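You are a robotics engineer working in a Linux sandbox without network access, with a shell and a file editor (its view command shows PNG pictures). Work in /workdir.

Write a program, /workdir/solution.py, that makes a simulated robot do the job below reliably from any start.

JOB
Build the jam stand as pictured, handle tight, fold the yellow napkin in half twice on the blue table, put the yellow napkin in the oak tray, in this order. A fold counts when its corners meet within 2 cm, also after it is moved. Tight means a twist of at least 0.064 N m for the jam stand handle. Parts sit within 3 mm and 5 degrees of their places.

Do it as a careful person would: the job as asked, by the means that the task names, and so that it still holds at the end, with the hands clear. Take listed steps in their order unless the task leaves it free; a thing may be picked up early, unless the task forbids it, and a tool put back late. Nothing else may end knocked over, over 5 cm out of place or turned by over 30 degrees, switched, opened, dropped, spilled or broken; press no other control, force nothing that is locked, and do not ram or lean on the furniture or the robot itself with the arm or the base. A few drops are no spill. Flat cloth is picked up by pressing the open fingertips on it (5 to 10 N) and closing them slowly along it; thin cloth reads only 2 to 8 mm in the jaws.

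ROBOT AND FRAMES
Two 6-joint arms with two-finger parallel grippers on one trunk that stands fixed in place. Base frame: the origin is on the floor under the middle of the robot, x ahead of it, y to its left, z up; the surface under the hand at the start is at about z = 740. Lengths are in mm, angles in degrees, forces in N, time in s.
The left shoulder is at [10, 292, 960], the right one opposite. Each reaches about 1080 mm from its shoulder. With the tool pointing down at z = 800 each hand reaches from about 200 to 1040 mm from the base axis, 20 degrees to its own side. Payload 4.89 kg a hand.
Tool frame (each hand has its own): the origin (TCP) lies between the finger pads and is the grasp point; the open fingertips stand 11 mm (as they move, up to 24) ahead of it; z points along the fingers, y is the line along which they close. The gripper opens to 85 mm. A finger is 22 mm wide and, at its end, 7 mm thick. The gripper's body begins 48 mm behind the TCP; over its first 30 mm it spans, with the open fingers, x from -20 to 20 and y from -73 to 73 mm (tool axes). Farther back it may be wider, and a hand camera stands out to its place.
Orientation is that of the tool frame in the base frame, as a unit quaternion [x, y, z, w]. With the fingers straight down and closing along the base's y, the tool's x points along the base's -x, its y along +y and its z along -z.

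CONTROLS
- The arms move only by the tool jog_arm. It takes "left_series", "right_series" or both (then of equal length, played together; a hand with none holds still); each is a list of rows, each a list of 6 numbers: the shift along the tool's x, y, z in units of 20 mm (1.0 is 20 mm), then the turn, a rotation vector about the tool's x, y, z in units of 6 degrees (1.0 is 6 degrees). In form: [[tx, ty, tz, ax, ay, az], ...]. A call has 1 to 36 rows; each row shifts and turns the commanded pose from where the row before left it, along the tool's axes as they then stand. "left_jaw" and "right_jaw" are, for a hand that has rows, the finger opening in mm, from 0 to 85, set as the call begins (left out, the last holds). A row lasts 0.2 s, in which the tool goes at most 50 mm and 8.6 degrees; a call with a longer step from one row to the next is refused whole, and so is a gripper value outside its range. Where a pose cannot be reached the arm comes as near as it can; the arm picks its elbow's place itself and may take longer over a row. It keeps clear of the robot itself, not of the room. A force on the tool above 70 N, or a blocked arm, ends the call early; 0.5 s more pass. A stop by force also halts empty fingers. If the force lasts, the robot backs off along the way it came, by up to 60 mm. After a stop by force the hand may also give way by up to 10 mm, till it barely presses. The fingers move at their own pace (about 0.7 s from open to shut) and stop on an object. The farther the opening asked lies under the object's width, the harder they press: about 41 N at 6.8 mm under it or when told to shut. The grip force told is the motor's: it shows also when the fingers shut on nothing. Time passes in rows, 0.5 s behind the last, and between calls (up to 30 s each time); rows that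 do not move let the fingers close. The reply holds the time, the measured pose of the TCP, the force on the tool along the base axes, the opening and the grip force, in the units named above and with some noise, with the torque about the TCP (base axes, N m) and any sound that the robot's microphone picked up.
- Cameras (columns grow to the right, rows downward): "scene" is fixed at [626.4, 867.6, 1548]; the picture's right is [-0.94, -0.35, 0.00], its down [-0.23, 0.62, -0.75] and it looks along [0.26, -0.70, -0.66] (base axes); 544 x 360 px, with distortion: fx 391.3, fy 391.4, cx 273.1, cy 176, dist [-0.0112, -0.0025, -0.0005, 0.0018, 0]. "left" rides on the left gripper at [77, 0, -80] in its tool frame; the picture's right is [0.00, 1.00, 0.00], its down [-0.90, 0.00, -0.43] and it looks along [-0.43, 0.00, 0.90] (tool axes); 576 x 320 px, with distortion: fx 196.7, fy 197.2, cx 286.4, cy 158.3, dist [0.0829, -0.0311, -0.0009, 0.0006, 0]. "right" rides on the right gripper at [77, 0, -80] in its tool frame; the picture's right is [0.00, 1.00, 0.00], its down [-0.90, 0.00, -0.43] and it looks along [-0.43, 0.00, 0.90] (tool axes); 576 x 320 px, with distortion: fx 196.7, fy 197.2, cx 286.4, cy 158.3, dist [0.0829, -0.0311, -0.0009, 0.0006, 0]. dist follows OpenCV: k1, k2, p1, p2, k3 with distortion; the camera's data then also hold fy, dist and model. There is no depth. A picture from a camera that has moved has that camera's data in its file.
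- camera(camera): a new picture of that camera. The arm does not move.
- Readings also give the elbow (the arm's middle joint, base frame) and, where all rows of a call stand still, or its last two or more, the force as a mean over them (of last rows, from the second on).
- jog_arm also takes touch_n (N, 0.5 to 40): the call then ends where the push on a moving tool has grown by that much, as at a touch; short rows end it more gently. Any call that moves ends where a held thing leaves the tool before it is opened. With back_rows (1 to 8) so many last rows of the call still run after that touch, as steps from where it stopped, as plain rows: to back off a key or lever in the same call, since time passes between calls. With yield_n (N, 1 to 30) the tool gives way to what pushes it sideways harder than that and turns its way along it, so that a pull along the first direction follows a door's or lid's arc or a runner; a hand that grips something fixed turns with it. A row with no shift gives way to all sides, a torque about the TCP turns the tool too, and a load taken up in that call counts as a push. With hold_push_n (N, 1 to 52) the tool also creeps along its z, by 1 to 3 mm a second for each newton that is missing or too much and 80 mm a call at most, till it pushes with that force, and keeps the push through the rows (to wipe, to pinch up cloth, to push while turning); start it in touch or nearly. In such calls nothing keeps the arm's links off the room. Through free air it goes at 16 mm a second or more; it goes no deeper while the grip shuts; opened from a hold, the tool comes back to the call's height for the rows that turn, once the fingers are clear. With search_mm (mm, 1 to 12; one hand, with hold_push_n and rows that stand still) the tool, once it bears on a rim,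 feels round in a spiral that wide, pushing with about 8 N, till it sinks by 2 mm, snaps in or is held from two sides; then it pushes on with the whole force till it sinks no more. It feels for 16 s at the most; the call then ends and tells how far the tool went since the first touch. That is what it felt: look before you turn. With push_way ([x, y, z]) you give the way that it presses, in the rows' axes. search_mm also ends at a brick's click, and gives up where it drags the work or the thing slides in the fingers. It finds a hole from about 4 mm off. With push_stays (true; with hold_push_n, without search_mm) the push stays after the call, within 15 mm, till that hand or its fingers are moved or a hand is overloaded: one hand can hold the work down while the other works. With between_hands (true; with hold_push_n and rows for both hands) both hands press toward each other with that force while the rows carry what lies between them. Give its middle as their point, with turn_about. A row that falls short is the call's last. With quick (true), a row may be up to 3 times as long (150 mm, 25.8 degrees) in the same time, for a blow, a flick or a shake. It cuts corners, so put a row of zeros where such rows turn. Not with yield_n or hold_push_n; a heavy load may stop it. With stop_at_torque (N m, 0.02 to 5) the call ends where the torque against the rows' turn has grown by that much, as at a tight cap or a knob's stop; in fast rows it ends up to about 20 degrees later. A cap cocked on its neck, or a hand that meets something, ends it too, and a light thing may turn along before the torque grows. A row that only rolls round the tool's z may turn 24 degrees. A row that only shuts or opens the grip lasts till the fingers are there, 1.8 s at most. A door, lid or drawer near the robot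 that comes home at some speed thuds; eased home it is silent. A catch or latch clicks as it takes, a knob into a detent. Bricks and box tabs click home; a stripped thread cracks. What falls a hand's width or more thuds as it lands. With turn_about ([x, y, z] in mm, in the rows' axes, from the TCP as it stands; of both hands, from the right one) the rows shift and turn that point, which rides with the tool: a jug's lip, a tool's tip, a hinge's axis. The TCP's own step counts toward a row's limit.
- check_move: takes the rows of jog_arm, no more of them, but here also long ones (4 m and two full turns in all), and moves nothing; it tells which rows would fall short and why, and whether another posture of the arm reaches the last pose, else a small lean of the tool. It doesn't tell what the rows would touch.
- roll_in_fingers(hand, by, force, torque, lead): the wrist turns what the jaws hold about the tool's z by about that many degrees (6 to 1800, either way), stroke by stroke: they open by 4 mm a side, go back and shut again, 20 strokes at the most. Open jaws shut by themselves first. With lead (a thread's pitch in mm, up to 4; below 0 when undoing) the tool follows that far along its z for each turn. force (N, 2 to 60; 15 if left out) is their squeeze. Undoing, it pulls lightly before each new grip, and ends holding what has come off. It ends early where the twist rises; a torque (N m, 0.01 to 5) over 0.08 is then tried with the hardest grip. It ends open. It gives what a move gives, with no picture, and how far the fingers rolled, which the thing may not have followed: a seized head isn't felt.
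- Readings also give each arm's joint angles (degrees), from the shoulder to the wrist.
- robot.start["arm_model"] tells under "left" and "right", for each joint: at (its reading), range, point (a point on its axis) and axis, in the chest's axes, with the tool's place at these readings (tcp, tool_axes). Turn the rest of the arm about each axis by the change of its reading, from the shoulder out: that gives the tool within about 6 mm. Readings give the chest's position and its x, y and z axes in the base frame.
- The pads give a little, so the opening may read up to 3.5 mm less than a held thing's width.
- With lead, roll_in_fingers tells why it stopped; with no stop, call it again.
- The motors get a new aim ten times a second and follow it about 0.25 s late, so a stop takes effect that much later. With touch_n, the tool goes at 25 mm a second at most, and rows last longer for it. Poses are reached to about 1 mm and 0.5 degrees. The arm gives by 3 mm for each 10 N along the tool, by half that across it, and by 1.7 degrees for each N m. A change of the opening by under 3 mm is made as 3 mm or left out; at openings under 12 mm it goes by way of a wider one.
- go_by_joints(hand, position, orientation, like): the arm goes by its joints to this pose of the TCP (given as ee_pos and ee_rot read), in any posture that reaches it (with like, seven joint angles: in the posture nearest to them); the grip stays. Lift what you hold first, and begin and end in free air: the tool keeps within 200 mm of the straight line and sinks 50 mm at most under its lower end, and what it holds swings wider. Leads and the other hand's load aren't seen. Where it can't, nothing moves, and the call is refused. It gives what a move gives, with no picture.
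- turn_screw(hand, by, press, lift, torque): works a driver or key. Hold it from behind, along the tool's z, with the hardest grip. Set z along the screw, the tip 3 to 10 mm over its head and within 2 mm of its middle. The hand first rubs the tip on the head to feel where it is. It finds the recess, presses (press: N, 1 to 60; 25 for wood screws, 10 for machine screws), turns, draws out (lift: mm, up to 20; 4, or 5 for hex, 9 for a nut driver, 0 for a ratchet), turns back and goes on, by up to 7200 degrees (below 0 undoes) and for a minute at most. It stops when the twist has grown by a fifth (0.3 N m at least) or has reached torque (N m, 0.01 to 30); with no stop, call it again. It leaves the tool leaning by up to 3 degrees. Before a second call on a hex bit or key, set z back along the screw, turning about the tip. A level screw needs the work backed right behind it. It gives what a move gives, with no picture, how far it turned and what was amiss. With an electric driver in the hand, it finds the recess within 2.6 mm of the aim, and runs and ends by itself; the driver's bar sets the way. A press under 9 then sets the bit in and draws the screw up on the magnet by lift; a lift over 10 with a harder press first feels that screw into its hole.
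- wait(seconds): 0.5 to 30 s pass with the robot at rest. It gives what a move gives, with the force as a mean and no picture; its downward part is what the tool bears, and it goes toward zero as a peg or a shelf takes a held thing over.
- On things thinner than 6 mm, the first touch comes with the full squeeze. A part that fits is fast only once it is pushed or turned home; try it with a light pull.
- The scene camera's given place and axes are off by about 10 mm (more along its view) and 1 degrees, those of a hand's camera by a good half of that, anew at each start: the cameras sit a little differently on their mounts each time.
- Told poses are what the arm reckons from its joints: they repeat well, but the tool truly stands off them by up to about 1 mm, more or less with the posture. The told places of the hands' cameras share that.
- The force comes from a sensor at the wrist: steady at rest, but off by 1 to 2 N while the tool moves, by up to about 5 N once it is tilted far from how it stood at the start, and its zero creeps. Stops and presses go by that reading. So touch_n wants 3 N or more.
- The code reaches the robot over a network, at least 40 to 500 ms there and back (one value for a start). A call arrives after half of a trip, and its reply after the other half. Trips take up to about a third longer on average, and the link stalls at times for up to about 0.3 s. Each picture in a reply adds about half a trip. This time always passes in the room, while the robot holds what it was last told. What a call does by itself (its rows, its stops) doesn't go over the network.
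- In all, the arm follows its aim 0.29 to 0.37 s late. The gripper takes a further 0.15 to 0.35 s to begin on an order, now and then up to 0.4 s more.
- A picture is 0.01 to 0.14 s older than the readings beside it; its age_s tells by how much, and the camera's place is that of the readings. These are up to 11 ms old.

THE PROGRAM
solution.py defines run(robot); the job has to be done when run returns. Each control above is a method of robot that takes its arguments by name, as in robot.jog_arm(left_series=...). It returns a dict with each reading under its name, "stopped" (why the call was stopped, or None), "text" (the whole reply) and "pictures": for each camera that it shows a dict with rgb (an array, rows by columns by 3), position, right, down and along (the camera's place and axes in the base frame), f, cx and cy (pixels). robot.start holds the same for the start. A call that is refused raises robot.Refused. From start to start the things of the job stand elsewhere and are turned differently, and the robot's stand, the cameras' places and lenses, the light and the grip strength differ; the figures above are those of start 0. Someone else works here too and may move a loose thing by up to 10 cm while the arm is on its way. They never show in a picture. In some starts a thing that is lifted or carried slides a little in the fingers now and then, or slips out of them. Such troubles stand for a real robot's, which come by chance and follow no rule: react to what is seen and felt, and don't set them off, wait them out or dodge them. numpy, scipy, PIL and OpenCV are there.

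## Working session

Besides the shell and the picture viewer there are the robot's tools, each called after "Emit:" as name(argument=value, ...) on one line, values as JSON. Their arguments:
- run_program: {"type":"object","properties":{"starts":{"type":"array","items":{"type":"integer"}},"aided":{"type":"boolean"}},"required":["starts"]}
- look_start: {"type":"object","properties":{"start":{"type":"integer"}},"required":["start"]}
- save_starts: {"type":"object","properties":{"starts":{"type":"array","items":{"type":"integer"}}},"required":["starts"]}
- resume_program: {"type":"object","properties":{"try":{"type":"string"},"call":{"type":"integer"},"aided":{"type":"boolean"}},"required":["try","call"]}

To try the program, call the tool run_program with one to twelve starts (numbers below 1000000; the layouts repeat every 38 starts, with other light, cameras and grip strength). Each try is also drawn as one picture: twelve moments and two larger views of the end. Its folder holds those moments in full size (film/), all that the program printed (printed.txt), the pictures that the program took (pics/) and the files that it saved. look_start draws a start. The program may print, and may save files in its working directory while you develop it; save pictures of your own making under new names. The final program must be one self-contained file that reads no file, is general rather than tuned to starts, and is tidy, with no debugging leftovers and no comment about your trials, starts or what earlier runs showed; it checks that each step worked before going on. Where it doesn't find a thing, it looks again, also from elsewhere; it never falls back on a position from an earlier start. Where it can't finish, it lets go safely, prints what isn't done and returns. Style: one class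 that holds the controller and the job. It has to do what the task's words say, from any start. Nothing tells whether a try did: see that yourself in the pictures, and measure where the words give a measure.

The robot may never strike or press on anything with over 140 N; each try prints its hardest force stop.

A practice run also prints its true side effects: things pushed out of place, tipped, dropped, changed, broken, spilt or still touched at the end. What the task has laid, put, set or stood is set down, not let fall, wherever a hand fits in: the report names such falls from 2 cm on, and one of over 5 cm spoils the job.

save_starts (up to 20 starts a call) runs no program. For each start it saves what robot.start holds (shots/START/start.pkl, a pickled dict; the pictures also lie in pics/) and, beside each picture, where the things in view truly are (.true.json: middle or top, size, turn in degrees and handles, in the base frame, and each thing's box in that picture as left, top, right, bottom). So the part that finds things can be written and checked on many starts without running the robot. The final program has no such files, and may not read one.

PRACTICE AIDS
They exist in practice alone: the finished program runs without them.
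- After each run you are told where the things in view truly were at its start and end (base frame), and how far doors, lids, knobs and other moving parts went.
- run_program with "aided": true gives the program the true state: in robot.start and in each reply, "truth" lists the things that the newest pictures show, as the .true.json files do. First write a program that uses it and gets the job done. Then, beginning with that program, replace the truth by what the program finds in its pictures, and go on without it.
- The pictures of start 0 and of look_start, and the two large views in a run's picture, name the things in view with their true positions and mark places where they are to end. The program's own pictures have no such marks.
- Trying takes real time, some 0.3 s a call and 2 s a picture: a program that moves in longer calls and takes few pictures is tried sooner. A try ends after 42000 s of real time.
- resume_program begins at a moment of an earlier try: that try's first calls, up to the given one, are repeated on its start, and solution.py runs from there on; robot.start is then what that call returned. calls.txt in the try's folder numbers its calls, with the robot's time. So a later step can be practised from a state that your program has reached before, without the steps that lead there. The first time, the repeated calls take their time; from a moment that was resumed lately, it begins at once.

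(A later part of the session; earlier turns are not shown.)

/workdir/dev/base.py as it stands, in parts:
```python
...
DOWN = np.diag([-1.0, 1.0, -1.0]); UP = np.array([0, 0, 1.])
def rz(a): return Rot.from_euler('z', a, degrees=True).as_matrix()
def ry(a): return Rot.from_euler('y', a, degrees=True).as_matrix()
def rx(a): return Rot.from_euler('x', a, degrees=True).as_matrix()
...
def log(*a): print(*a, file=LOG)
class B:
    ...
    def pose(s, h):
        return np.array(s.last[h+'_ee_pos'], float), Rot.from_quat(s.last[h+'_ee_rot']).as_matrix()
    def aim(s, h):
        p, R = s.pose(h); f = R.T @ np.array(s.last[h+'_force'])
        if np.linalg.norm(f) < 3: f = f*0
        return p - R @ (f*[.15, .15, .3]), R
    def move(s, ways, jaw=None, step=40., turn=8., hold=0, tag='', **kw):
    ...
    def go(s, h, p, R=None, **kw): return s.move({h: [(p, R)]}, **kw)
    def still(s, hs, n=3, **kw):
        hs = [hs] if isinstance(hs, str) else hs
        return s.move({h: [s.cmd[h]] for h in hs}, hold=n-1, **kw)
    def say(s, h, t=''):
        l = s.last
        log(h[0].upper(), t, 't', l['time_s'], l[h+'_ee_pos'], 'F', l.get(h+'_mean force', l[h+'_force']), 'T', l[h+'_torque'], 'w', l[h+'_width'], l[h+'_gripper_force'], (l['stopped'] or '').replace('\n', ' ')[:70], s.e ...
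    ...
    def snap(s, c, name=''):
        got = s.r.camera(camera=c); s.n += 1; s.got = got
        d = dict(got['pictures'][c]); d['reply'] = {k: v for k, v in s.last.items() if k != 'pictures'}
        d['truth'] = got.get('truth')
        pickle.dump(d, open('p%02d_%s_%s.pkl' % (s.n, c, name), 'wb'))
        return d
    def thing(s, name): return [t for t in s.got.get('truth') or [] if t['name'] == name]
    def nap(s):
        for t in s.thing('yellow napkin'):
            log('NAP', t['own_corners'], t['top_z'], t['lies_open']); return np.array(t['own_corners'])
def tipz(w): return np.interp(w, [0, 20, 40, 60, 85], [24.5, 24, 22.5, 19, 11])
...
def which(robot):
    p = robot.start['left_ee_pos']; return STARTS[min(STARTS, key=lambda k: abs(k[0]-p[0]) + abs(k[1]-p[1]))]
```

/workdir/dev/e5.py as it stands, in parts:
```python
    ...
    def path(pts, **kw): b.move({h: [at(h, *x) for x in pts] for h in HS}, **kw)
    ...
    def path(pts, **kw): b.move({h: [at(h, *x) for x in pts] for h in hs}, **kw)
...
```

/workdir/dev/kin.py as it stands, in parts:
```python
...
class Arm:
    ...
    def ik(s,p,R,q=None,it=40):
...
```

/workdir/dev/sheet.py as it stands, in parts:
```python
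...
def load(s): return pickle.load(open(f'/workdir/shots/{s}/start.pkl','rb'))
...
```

View /workdir/view/a.png

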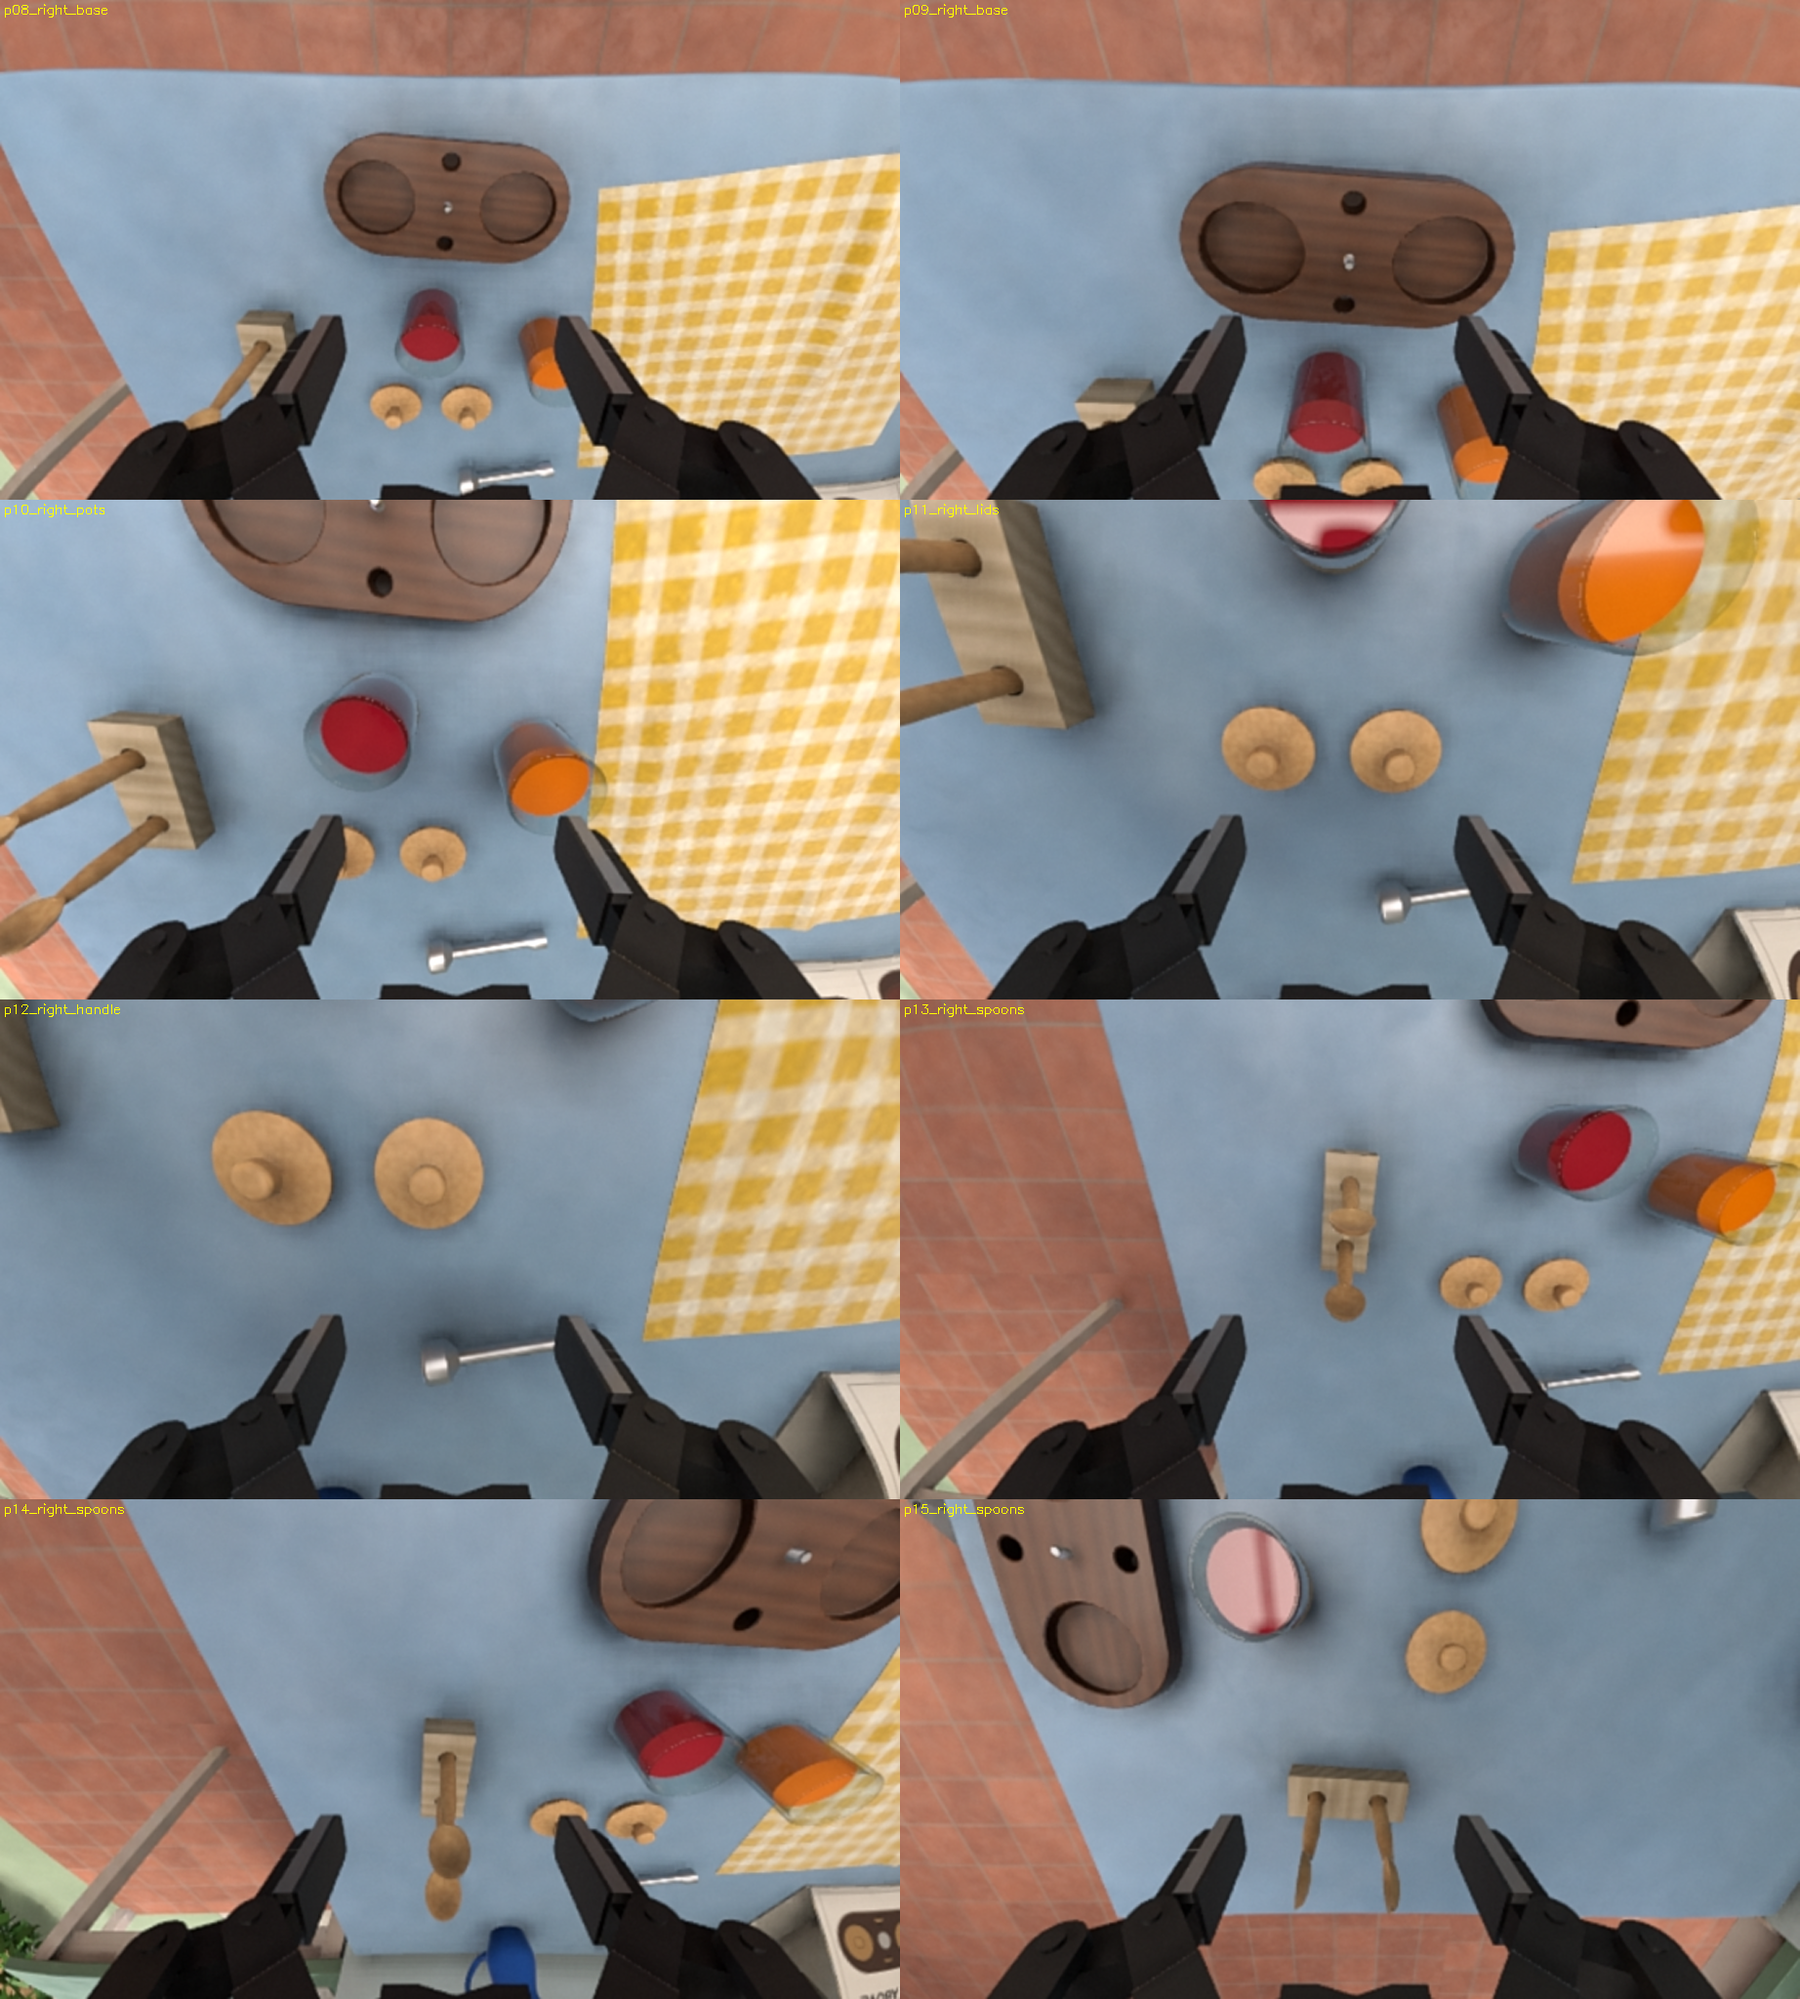

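View /workdir/view/b.png

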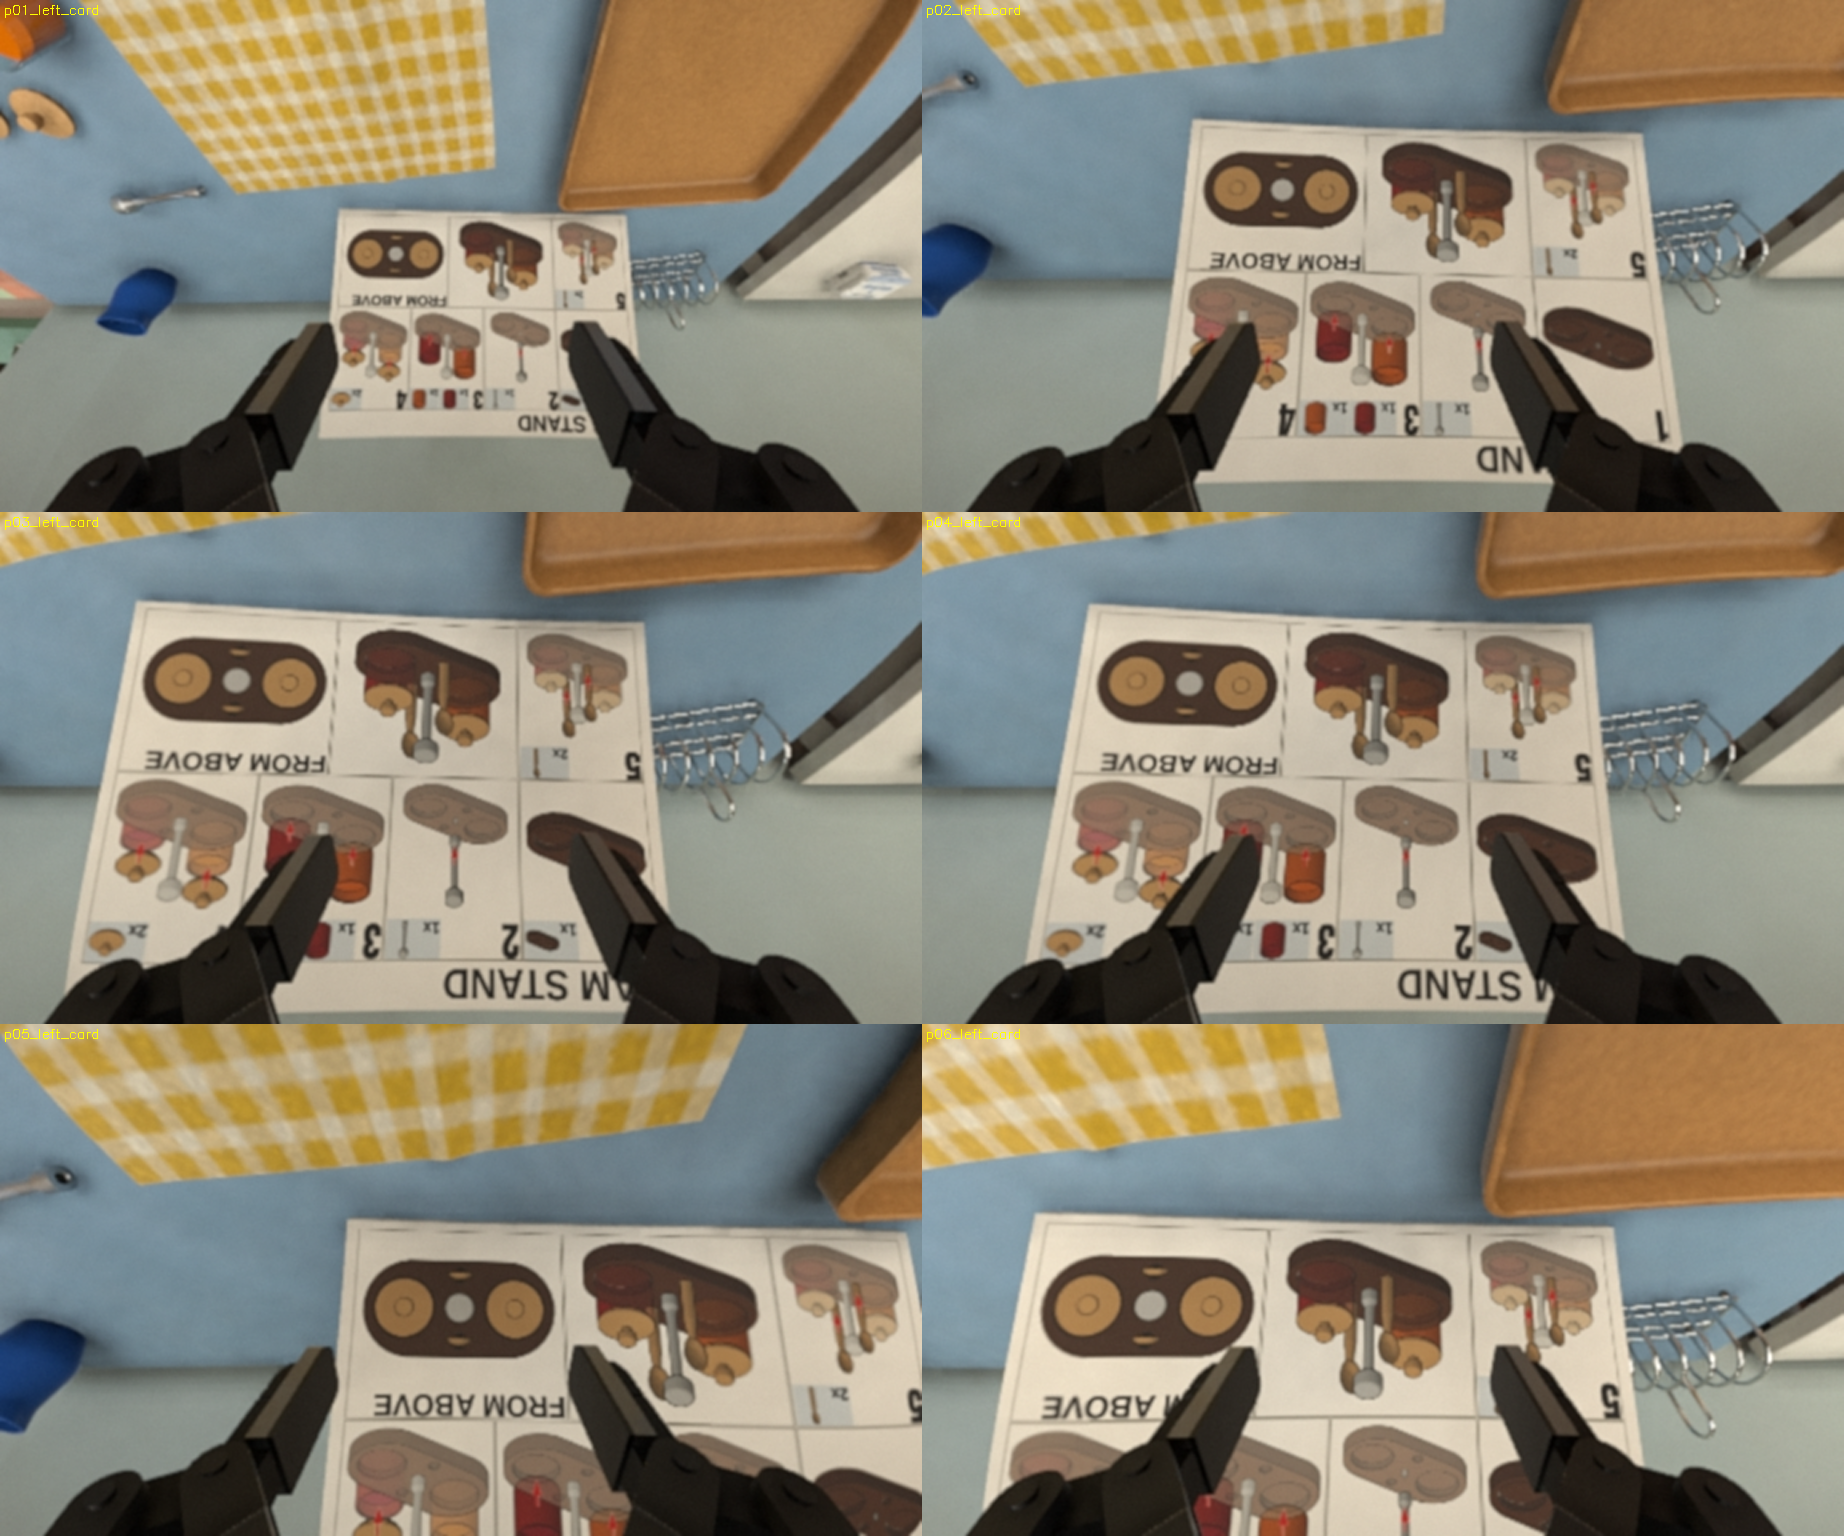

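```bash
cd /workdir; cat > dev/reach.py <<'EOF'
import sys, json, glob; sys.path.insert(0,'dev')
import numpy as np
from kin import *; from sheet import load
from scipy.spatial.transform import Rotation as Rot
UP=np.array([0,0,1.])
def truth(s):
    T={}
    for f in glob.glob(f'shots/{s}/pics/*.true.json'):
        for t in json.load(open(f))['things']:
            c=t.get('centre') or t.get('top'); T[(t['name'],tuple(c))]=t
    return list(T.values())
if __name__=='__main__':
  for s in range(38):
    st=load(s); arm=Arm(st,'right'); T=truth(s)
    H=[t for t in T if t['name']=='jam stand handle']
    if not H: print(s,'none'); continue
    h=H[0]; c=np.array(h['centre']); y=np.radians(h['yaw']+90); a=np.array([np.cos(y),np.sin(y),0]); u=-a
    out=[]
    for phi in (0,10,20,30):
        for rho in range(0,45,1):
            o=np.cross(u,UP); o*=np.sign(o[0]); r=np.radians(rho); f=np.radians(phi)
            z0=-UP*np.cos(r)+o*np.sin(r); z=np.cos(f)*z0+np.sin(f)*u; x=np.cos(f)*u-np.sin(f)*z0
            R=np.c_[x,np.cross(z,x),z]; q,ok=arm.ik(c+10*a-18*z,R,np.array([10,40,40,100,90,-80.]))
            if ok and q[2]>12: break
        out.append(rho)
    lid=[np.hypot(t['centre'][0]-60,t['centre'][1]+420).round() for t in T if t['name']=='jam pot lid']
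    sp=[np.hypot(t['centre'][0]-60,t['centre'][1]+420).round() for t in T if t['name']=='jam spoon']
    tr=[(t['top'][:2],t['yaw']) for t in T if t['name']=='napkin tray']
    print(s,c[:2],h['yaw'],out,np.array(lid),np.array(sp),tr)
EOF
python3 dev/reach.py
```

```text
0 [1033. -222.] -166.0 [17, 18, 20, 24] [873. 861.] [763. 815.] [([903.0, 428.0], -87.0)]
1 [1040. -272.] -144.0 [20, 27, 37, 44] [891. 830.] [792. 845.] [([812.0, 425.0], -91.0)]
2 [1080. -227.] -142.0 [37, 44, 44, 44] [847. 832.] [697. 749.] [([921.0, 396.0], -102.0)]
3 [1019. -276.] 164.0 [12, 7, 3, 0] [884. 775.] [643. 695.] [([939.0, 374.0], -91.0)]
4 [ 955. -234.] -169.0 [0, 0, 0, 1] [832. 906.] [793. 845.] [([763.0, 411.0], -86.0)]
5 [1002. -214.] -139.0 [13, 20, 29, 42] [841. 866.] [679. 730.] [([890.0, 406.0], -66.0)]
6 [ 978. -275.] -163.0 [3, 5, 7, 10] [840. 860.] [731. 783.] [([904.0, 417.0], -74.0)]
7 [1006. -234.] 177.0 [10, 8, 6, 5] [843. 845.] [660. 711.] [([881.0, 395.0], -89.0)]
8 [ 963. -209.] 178.0 [1, 0, 0, 0] [804. 882.] [719. 771.] [([955.0, 385.0], -91.0)]
9 [ 999. -230.] 164.0 [9, 4, 0, 0] [865. 900.] [781. 827.] [([879.0, 431.0], -68.0)]
10 [ 980. -304.] 172.0 [1, 0, 0, 0] [921. 844.] [665. 717.] [([856.0, 398.0], -106.0)]
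11 [ 952. -220.] -175.0 [0, 0, 0, 0] [834. 862.] [657. 708.] [([847.0, 379.0], -83.0)]
12 [1005. -213.] -174.0 [11, 10, 10, 11] [856. 911.] [680. 731.] [([804.0, 416.0], -78.0)]
13 [1024. -253.] 174.0 [13, 11, 9, 8] [872. 872.] [748. 798.] [([826.0, 414.0], -84.0)]
14 [1070. -228.] -163.0 [28, 30, 34, 42] [904. 893.] [813. 863.] [([941.0, 431.0], -82.0)]
15 [1001. -247.] -144.0 [10, 16, 24, 34] [850. 831.] [681. 732.] [([900.0, 374.0], -95.0)]
16 [1022. -272.] -165.0 [13, 14, 17, 21] [880. 858.] [659. 709.] [([818.0, 412.0], -97.0)]
17 [1007. -294.] 160.0 [8, 3, 0, 0] [844. 836.] [682. 734.] [([917.0, 377.0], -81.0)]
18 [1001. -264.] -170.0 [8, 8, 10, 12] [849. 817.] [806. 855.] [([861.0, 430.0], -93.0)]
19 [1000. -255.] -169.0 [8, 9, 10, 12] [869. 838.] [708. 760.] [([800.0, 400.0], -114.0)]
20 [ 999. -288.] 161.0 [6, 1, 0, 0] [828. 810.] [764. 815.] [([874.0, 410.0], -108.0)]
21 [ 999. -300.] -152.0 [7, 12, 18, 25] [846. 833.] [799. 851.] [([861.0, 433.0], -93.0)]
22 [1013. -258.] -157.0 [12, 15, 19, 25] [873. 870.] [802. 851.] [([877.0, 423.0], -83.0)]
23 [1011. -234.] -173.0 [11, 11, 11, 13] [884. 820.] [842. 889.] [([867.0, 418.0], -91.0)]
24 [1067. -205.] 175.0 [28, 25, 23, 23] [872. 887.] [742. 794.] [([902.0, 364.0], -87.0)]
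25 [1042. -276.] 175.0 [17, 15, 14, 13] [919. 894.] [701. 748.] [([910.0, 413.0], -83.0)]
26 [ 986. -272.] -167.0 [4, 5, 7, 10] [865. 841.] [724. 775.] [([919.0, 419.0], -107.0)]
27 [ 979. -317.] -148.0 [3, 8, 14, 23] [856. 828.] [766. 818.] [([932.0, 404.0], -89.0)]
28 [1017. -272.] -171.0 [11, 12, 13, 15] [821. 893.] [750. 801.] [([904.0, 393.0], -100.0)]
29 [1039. -230.] 161.0 [20, 14, 9, 5] [851. 878.] [728. 779.] [([879.0, 435.0], -81.0)]
30 [1028. -241.] -151.0 [17, 21, 27, 36] [848. 891.] [738. 787.] [([918.0, 399.0], -106.0)]
31 [1032. -249.] 152.0 [18, 10, 3, 0] [847. 902.] [808. 859.] [([880.0, 383.0], -83.0)]
32 [ 967. -279.] -154.0 [0, 4, 8, 14] [832. 878.] [679. 731.] [([810.0, 402.0], -82.0)]
33 [1044. -214.] -159.0 [21, 24, 28, 34] [907. 870.] [758. 809.] [([913.0, 417.0], -91.0)]
34 [1027. -271.] -166.0 [14, 15, 18, 22] [849. 870.] [817. 866.] [([925.0, 399.0], -110.0)]
35 [ 963. -286.] -157.0 [0, 2, 6, 11] [827. 887.] [763. 815.] [([784.0, 410.0], -97.0)]
36 [1023. -217.] -159.0 [16, 18, 21, 27] [849. 890.] [735. 785.] [([809.0, 433.0], -75.0)]
37 [ 989. -311.] 168.0 [3, 0, 0, 0] [832. 837.] [685. 737.] [([825.0, 438.0], -109.0)]
```

```bash
cd /workdir; cat > dev/nap6.py <<'EOF'
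HS = ['left', 'right']; SG = {'left': 1, 'right': -1}
def tcp(pt, R, w): return pt - R @ np.array([-11*np.clip(R[2, 0]*6, -1, 1), 0, tipz(w)]), R
def spread(c): return max(np.linalg.norm(a-b) for a in c for b in c)
def pinch(b, P, R, W, F, top=90):
    hs = list(P)
    b.move({h: [tcp(P[h] + top*UP, R[h], W), tcp(P[h] + 4*UP, R[h], W)] for h in hs}, jaw=W, step=30)
    b.still(hs, 4, hold_push_n=F, tag='press')
    b.still(hs, 4, jaw=0, hold_push_n=F, tag='pinch')
def napkin(b, var):
    two, W2, F2, t2, mode, W3, F3 = var; log('VAR', var)
    A, Bc, C, D = b.nap().astype(float)
    ex = (D-A+C-Bc); ex /= np.linalg.norm(ex); ey = np.cross(UP, ex); yaw = np.degrees(np.arctan2(ex[1], ex[0]))
    mid = (A+Bc+C+D)/4; half = np.linalg.norm(A+D-Bc-C)/4 - 16; L = np.linalg.norm(D+C-A-Bc)/4
    R0 = {h: rz(-SG[h]*90) @ DOWN for h in HS}
    b.move({h: [(np.array([780, 25 + SG[h]*220, 950]), R0[h])] for h in HS})
    pinch(b, {h: mid + SG[h]*half*ey for h in HS}, {h: rz(yaw) @ R0[h] for h in HS}, 30, 8)
    def at(h, c, z, a, t): return tcp(np.r_[c[:2], 741 + z] + SG[h]*half*rz(a)[:, 1], rz(a) @ ry(-t) @ R0[h], 0)
    def path(pts, **kw): b.move({h: [at(h, *x) for x in pts] for h in HS}, **kw)
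    path([(mid, 20, yaw, 0), (mid, L + 5, yaw, 0), ([900, 25], L + 5, 0, 0)], step=20, hold=2)
    path([([830, 25], L - 35, 0, 9), ([730, 25], 50, 0, 36), ([675, 25], 12, 0, 45)], step=20)
    b.still(HS, 3, jaw=25)
    b.move({h: [(b.cmd[h][0] - 25*b.cmd[h][1][:, 2] + 10*UP, None), (b.cmd[h][0] + 120*UP, None)] for h in HS}, step=30)
    b.move({'left': [([730, 120, 900], rz(-100*two) @ DOWN)], 'right': [([640, -140, 900], ry(-25) @ DOWN)]}, jaw=85)
    b.snap('left', 'end1'); A, Bc, C, D = b.nap().astype(float); log('RES fold1', np.linalg.norm(A-D), np.linalg.norm(Bc-C))
    far = (A+Bc+C+D)/4; far[2] = 742; ey = (A+D-Bc-C)*[1, 1, 0]; L2 = np.linalg.norm(ey)/4; ey /= 4*L2; ex = np.cross(ey, UP); yaw = np.degrees(np.arctan2(ex[1], ex[0]))
    wid = far[0] - 665
    if two: off = {'left': -16, 'right': -wid + 20}; R0 = {'left': rz(180) @ DOWN, 'right': ry(-25) @ DOWN}
    else: off = {'left': -wid/2}; R0 = {'left': DOWN}; b.go('right', [600, -300, 1000], DOWN)
    hs = list(off)
    pinch(b, {h: far + off[h]*ex for h in hs}, {h: rz(yaw) @ R0[h] for h in hs}, W2, F2)
    b.snap('left', 'shut2'); b.nap()
    def at(h, y, z, t): return tcp(np.r_[far[:2], 742 + z] + off[h]*ex + y*ey, rz(yaw) @ rx(-t) @ R0[h], 0)
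    def path(pts, **kw): b.move({h: [at(h, *x) for x in pts] for h in hs}, **kw)
    Lh = L2 - W2/2
    path([(0, 20, 0), (0, Lh + 15, 0), (-130, Lh + 15, 0)], step=20, hold=2)
    b.snap('scene', 'hang2'); b.nap()
    path([(-30, Lh - 25, 0), (110, 25, t2*.8), (135, 12 if t2 else 5, t2)], step=20)
    b.snap('left', 'laid2'); log('RES laid2', spread(b.nap()))
    crest = far - wid/2*ex + 135*ey; R = rz(yaw) @ DOWN
    if mode != 'keep':
        b.still(hs, 3, jaw=25)
        b.move({h: [(b.cmd[h][0] - 25*b.cmd[h][1][:, 2] + 10*UP, None), (b.cmd[h][0] + 100*UP, None)] for h in hs}, step=30)
        if two:
            b.go('right', [600, -300, 1000], DOWN)
            b.move({'left': [([760, 120, 880], rz(-100) @ DOWN), ([740, 100, 860], DOWN)]}, jaw=85)
        b.snap('left', 'end2'); cs = b.nap(); log('RES fold2', spread(cs))
    tray = b.thing('napkin tray') or [t for t in b.r.start['truth'] if t['name'] == 'napkin tray']; tray = tray[0]
    tc = np.array(tray['top']); ta = (tray['yaw'] + 45) % 90 - 45; Rt = rz(ta) @ DOWN; d = rz(ta)[:, 1]
    if mode == 'corner':
        P = cs.mean(0) - 25*ex + 25*ey; P[2] = 744; R = rz(yaw + 45) @ DOWN; Rt = rz(ta + 45) @ DOWN; e = rz(ta + 45)[:, 1]
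        pinch(b, {'left': P}, {'left': R}, W3, F3); b.snap('left', 'shut3'); b.nap()
        b.move({'left': [tcp(P + 20*UP, R, 0), tcp(P + 215*UP + 100*rz(yaw + 45)[:, 1], R, 0), tcp(tc + 130*e + 240*UP, Rt, 0)]}, step=20); b.snap('scene', 'hang3'); b.nap()
        b.move({'left': [tcp(tc + 100*e + 170*UP, Rt, 0), tcp(tc - 70*e + 25*UP, Rt, 0), tcp(tc - 85*e + 10*UP, Rt, 0)]}, step=20)
    else:
        if mode == 'hover':
            b.move({'left': [tcp(crest + 60*UP, R, W3), tcp(crest + 7*UP, R, W3)]}, jaw=W3, step=20); b.still('left', 4, jaw=0, tag='pinch')
        elif mode != 'keep':
            crest = crest + mode*ey; pinch(b, {'left': crest + UP}, {'left': R}, W3, F3, 60)
        b.snap('left', 'shut3'); log('RES shut3', spread(b.nap()))
        b.move({'left': [tcp(crest + 15*UP, R, 0), tcp(crest + 60*UP + 20*ey, R, 0), tcp(tc - 100*d + 55*UP, Rt, 0), tcp(tc + 30*d + 50*UP, rz(ta) @ rx(-25) @ DOWN, 0), tcp(tc + 78*d + 14*UP, rz(ta) @ rx(-35) @ DOWN, 0)]}, step=20)
    b.snap('left', 'laid3'); log('RES laid3', spread(b.nap()))
    b.still('left', 3, jaw=25)
    b.move({'left': [(b.cmd['left'][0] - 25*b.cmd['left'][1][:, 2] + 10*UP, None), (b.cmd['left'][0] + 80*UP, None), (tc + [-40, 0, 130], DOWN)]}, step=30)
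    b.still('left', 3, jaw=85)
    b.snap('left', 'end3'); log('RES tray', spread(b.nap()))
EOF
cat > dev/jam6.py <<'EOF'
def things(b, name):
    return b.thing(name) or [t for t in b.r.start['truth'] if t['name'] == name]
def tell(b, *names):
    for t in b.got.get('truth') or []:
        if any(n in t['name'] for n in names): log('   T', {k: v for k, v in t.items() if k not in ('box', 'size')})
def jam(b, var):
    phi, hold, lead = var; log('VAR', var); H = 'right'; arm = Arm(b.r.start, H)
    b.move({'right': [([720, -300, 960], DOWN)], 'left': [([830, 140, 960], ry(-35) @ DOWN)]})
    b.snap('left', 'card'); b.snap(H, 'over'); tell(b, 'jam', 'pot')
    base = things(b, 'jam stand base')[0]; bc = np.array(base['centre']); by = base['yaw'] + 90; bx, bl = rz(by)[:, 0], rz(by)[:, 1]
    pots = [things(b, n)[0] for n in ('marmalade pot', 'raspberry jam pot')]; lids = things(b, 'jam pot lid'); spoons = things(b, 'jam spoon')
    h = things(b, 'jam stand handle')[0]; c = np.array(h['centre']); a = rz(h['yaw'] + 90) @ [np.cos(.058), 0, np.sin(.058)]; u = -a
    g = c + 10*a; f = np.radians(phi); W = 20
    for rho in range(0, 45):
        o = np.cross(u, UP); o *= np.sign(o[0])/np.linalg.norm(o); dn = np.cross(u, o); dn *= -np.sign(dn[2]); r = np.radians(rho)
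        z0 = dn*np.cos(r) + o*np.sin(r); z = np.cos(f)*z0 + np.sin(f)*u; x = np.cos(f)*u - np.sin(f)*z0; R = np.c_[x, np.cross(z, x), z]
        q, ok = arm.ik(g - 18*z, R, np.array([10, 40, 40, 100, 90, -80.]))
        if ok and q[2] > 12: break
    low = 11*abs(R[2, 0]) + (W/2 + 7)*abs(R[2, 1]); d = (g[2] - 741 - low)/-z[2]; p = g + (d - 24)*z; log('rho', rho, 'depth', d, q)
    b.move({H: [(p - 90*z + 40*UP, R)]}, jaw=85); b.snap(H, 'handle')
    b.move({H: [(p - 40*z, R)]}, jaw=85); b.snap(H, 'handle')
    b.move({H: [(p - 6*z, R)]}, jaw=W, step=15)
    b.move({H: [(p + 5*z, R)]}, step=3, touch_n=4, tag='touch')
    b.still(H, 3, jaw=0, tag='grip'); p, R = b.pose(H); b.snap(H, 'held'); tell(b, 'handle')
    sock = R.T @ (c - 58*a - p); ax = R.T @ a; log('socket', sock, ax)
    b.go(H, p + 30*UP - 10*z, R, step=10)
    Rf = rz(5) @ ry(-(90 - phi)) @ DOWN; log(Rf @ ax)
    top = np.r_[bc[:2], 771]; pf = top - Rf @ sock
    b.move({H: [(p + 130*UP - [120, 0, 0], R), (pf + 90*UP, Rf), (pf + 12*UP, Rf)]}, step=30, hold=2)
    b.snap(H, 'above'); tell(b, 'handle', 'base')
    b.go(H, pf + 3*UP, Rf, step=10)
    way = [float(v) for v in Rf.T @ -UP]
    if hold == 1: b.still(H, 3, hold_push_n=8, search_mm=4, push_way=way, tag='search')
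    else: b.go(H, pf - 14*UP, Rf, step=2, touch_n=5, tag='down')
    b.snap(H, 'set'); tell(b, 'handle', 'base')
    b.still(H, 4, jaw=30, tag='open'); b.snap(H, 'free'); tell(b, 'handle', 'base')
    p = b.cmd[H][0]; b.move({H: [(p - 50*Rf[:, 2], Rf)]}, step=20); b.still(H, 3, jaw=85); b.snap(H, 'back'); tell(b, 'handle', 'base')
    b.move({H: [(p - 50*Rf[:, 2] + 90*UP, Rf), (top + 170*UP, DOWN)]}); b.snap(H, 'top'); tell(b, 'handle', 'base')
    h = things(b, 'jam stand handle')[0]
    if h['tilt'] < 15:
        if hold:
            Rl = rz(-50) @ ry(-45) @ DOWN; Rl = Rl @ rz(180); pt = np.r_[bc[:2], 760] + 62*bl
            b.move({'left': [([600, 50, 950], rz(-100) @ DOWN), (pt + 120*UP - 40*Rl[:, 2], Rl), (pt + 10*UP - 24*Rl[:, 2], Rl)]}, jaw=0)
            b.go('left', pt - 25*UP - 24*Rl[:, 2], step=3, touch_n=4, tag='touch')
            b.still('left', 3, hold_push_n=12, push_stays=True, push_way=[float(v) for v in Rl.T @ -UP], tag='stay')
        k = np.r_[bc[:2], h['foot_top_z'][1] - 8]
        b.go(H, k, DOWN, jaw=45, step=20)
        for i in range(3):
            b.last = b.r.roll_in_fingers(hand=H, by=1800 if i else 360, force=15, torque=0.1, lead=lead); b.say(H, 'roll'); log(b.last['text'][-400:])
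            b.cmd[H] = b.aim(H); b.snap(H, 'rolled'); tell(b, 'handle', 'base')
            if b.last['stopped']: break
        b.move({H: [(b.cmd[H][0] + 80*UP, None), (top + 190*UP, DOWN)]}, jaw=50)
        if hold: b.move({'left': [(b.cmd['left'][0] + 100*UP + [-30, 60, 0], None), ([600, 100, 950], rz(-100) @ DOWN)]})
    b.still(H, 3, jaw=85); b.snap(H, 'built'); tell(b, 'handle', 'base')
    base = things(b, 'jam stand base')[0]; bc = np.array(base['centre']); by = base['yaw'] + 90; bx, bl = rz(by)[:, 0], rz(by)[:, 1]
    def carry(src, zs, R, W, grip, dst, zd, Rd, open_, name, search=4):
        b.move({H: [(np.r_[b.cmd[H][0][:2], 930], None), (np.r_[src[:2], 930], R)]}, jaw=85); b.snap(H, name)
        b.move({H: [(np.r_[src[:2], zs + 45], R), (np.r_[src[:2], zs], R)]}, jaw=W, step=25)
        b.still(H, 3, jaw=grip, tag='grip')
        zc = 945 if name == 'spoon' else 900
        b.move({H: [(np.r_[src[:2], zs + 25], R), (np.r_[src[:2], zc], R), (np.r_[dst[:2], zc], Rd), (np.r_[dst[:2], zd + 4], Rd)]}, step=30, hold=2); b.snap(H, name + '_above'); tell(b, name)
        b.still(H, 3, hold_push_n=8, search_mm=search, tag='search')
        b.still(H, 3, jaw=open_, tag='open'); b.snap(H, name + '_set'); tell(b, name)
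        b.go(H, b.cmd[H][0] + 50*UP, step=25)
    for t, s in zip(pots, (1, -1)):
        R = rz(by - s*90) @ DOWN; carry(np.array(t['centre']), 797, R, 72, 45, bc + s*53*bl, 817, R, 68, 'pot')
    b.go(H, [bc[0], bc[1], 930], step=40); b.snap(H, 'pots'); tell(b, 'pot')
    lids = sorted(lids, key=lambda t: t['centre'][1])
    for t, s, n in zip(lids, (-1, 1), ('raspberry jam pot', 'marmalade pot')):
        pot = things(b, n)[0]; R = rz(by - s*90) @ DOWN
        carry(np.array(t['centre']), 779, R, 35, 5, np.array(pot['centre']), pot['foot_top_z'][1] + 39, R, 32, 'lid')
    for t, s in zip(sorted(spoons, key=lambda t: t['centre'][0]), (1, -1)):
        carry(np.array(t['centre']), 852, rz(t['yaw'] + 90) @ DOWN, 40, 15, bc + s*32*bx, 852 + 14, rz(by) @ DOWN, 36, 'spoon')
    b.move({H: [(np.r_[bc[:2], 940], DOWN), (np.r_[bc[0] - 100, bc[1], 900], ry(-25) @ DOWN)]}, jaw=85); b.snap(H, 'end'); tell(b, 'jam', 'pot')
EOF
cat > dev/e6.py <<'EOF'
def run(robot):
    b = B(robot); s = which(robot)
    J = {0: (10, 1, 1.0), 24: (15, 0, 1.0), 11: (20, 2, 1.25), 14: (5, 1, 1.0), 2: (-15, 1, 1.0)}
    N = {4: (1, 40, 10, 0, 'hover', 40, 0), 6: (1, 30, 14, 0, 0, 25, 5), 7: (0, 40, 14, 0, 'hover', 35, 0), 12: (0, 60, 10, 0, 'keep', 0, 0),
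         13: (1, 40, 20, 45, 'corner', 40, 20), 16: (1, 30, 10, 45, 12, 40, 20), 19: (0, 40, 25, 45, -15, 40, 25)}
    jam(b, J[s]) if s in J else napkin(b, N[s])
EOF
cat dev/base.py dev/kin.py dev/nap6.py dev/jam6.py dev/e6.py > solution.py; python3 -m py_compile solution.py
```

```text
(no output)
```

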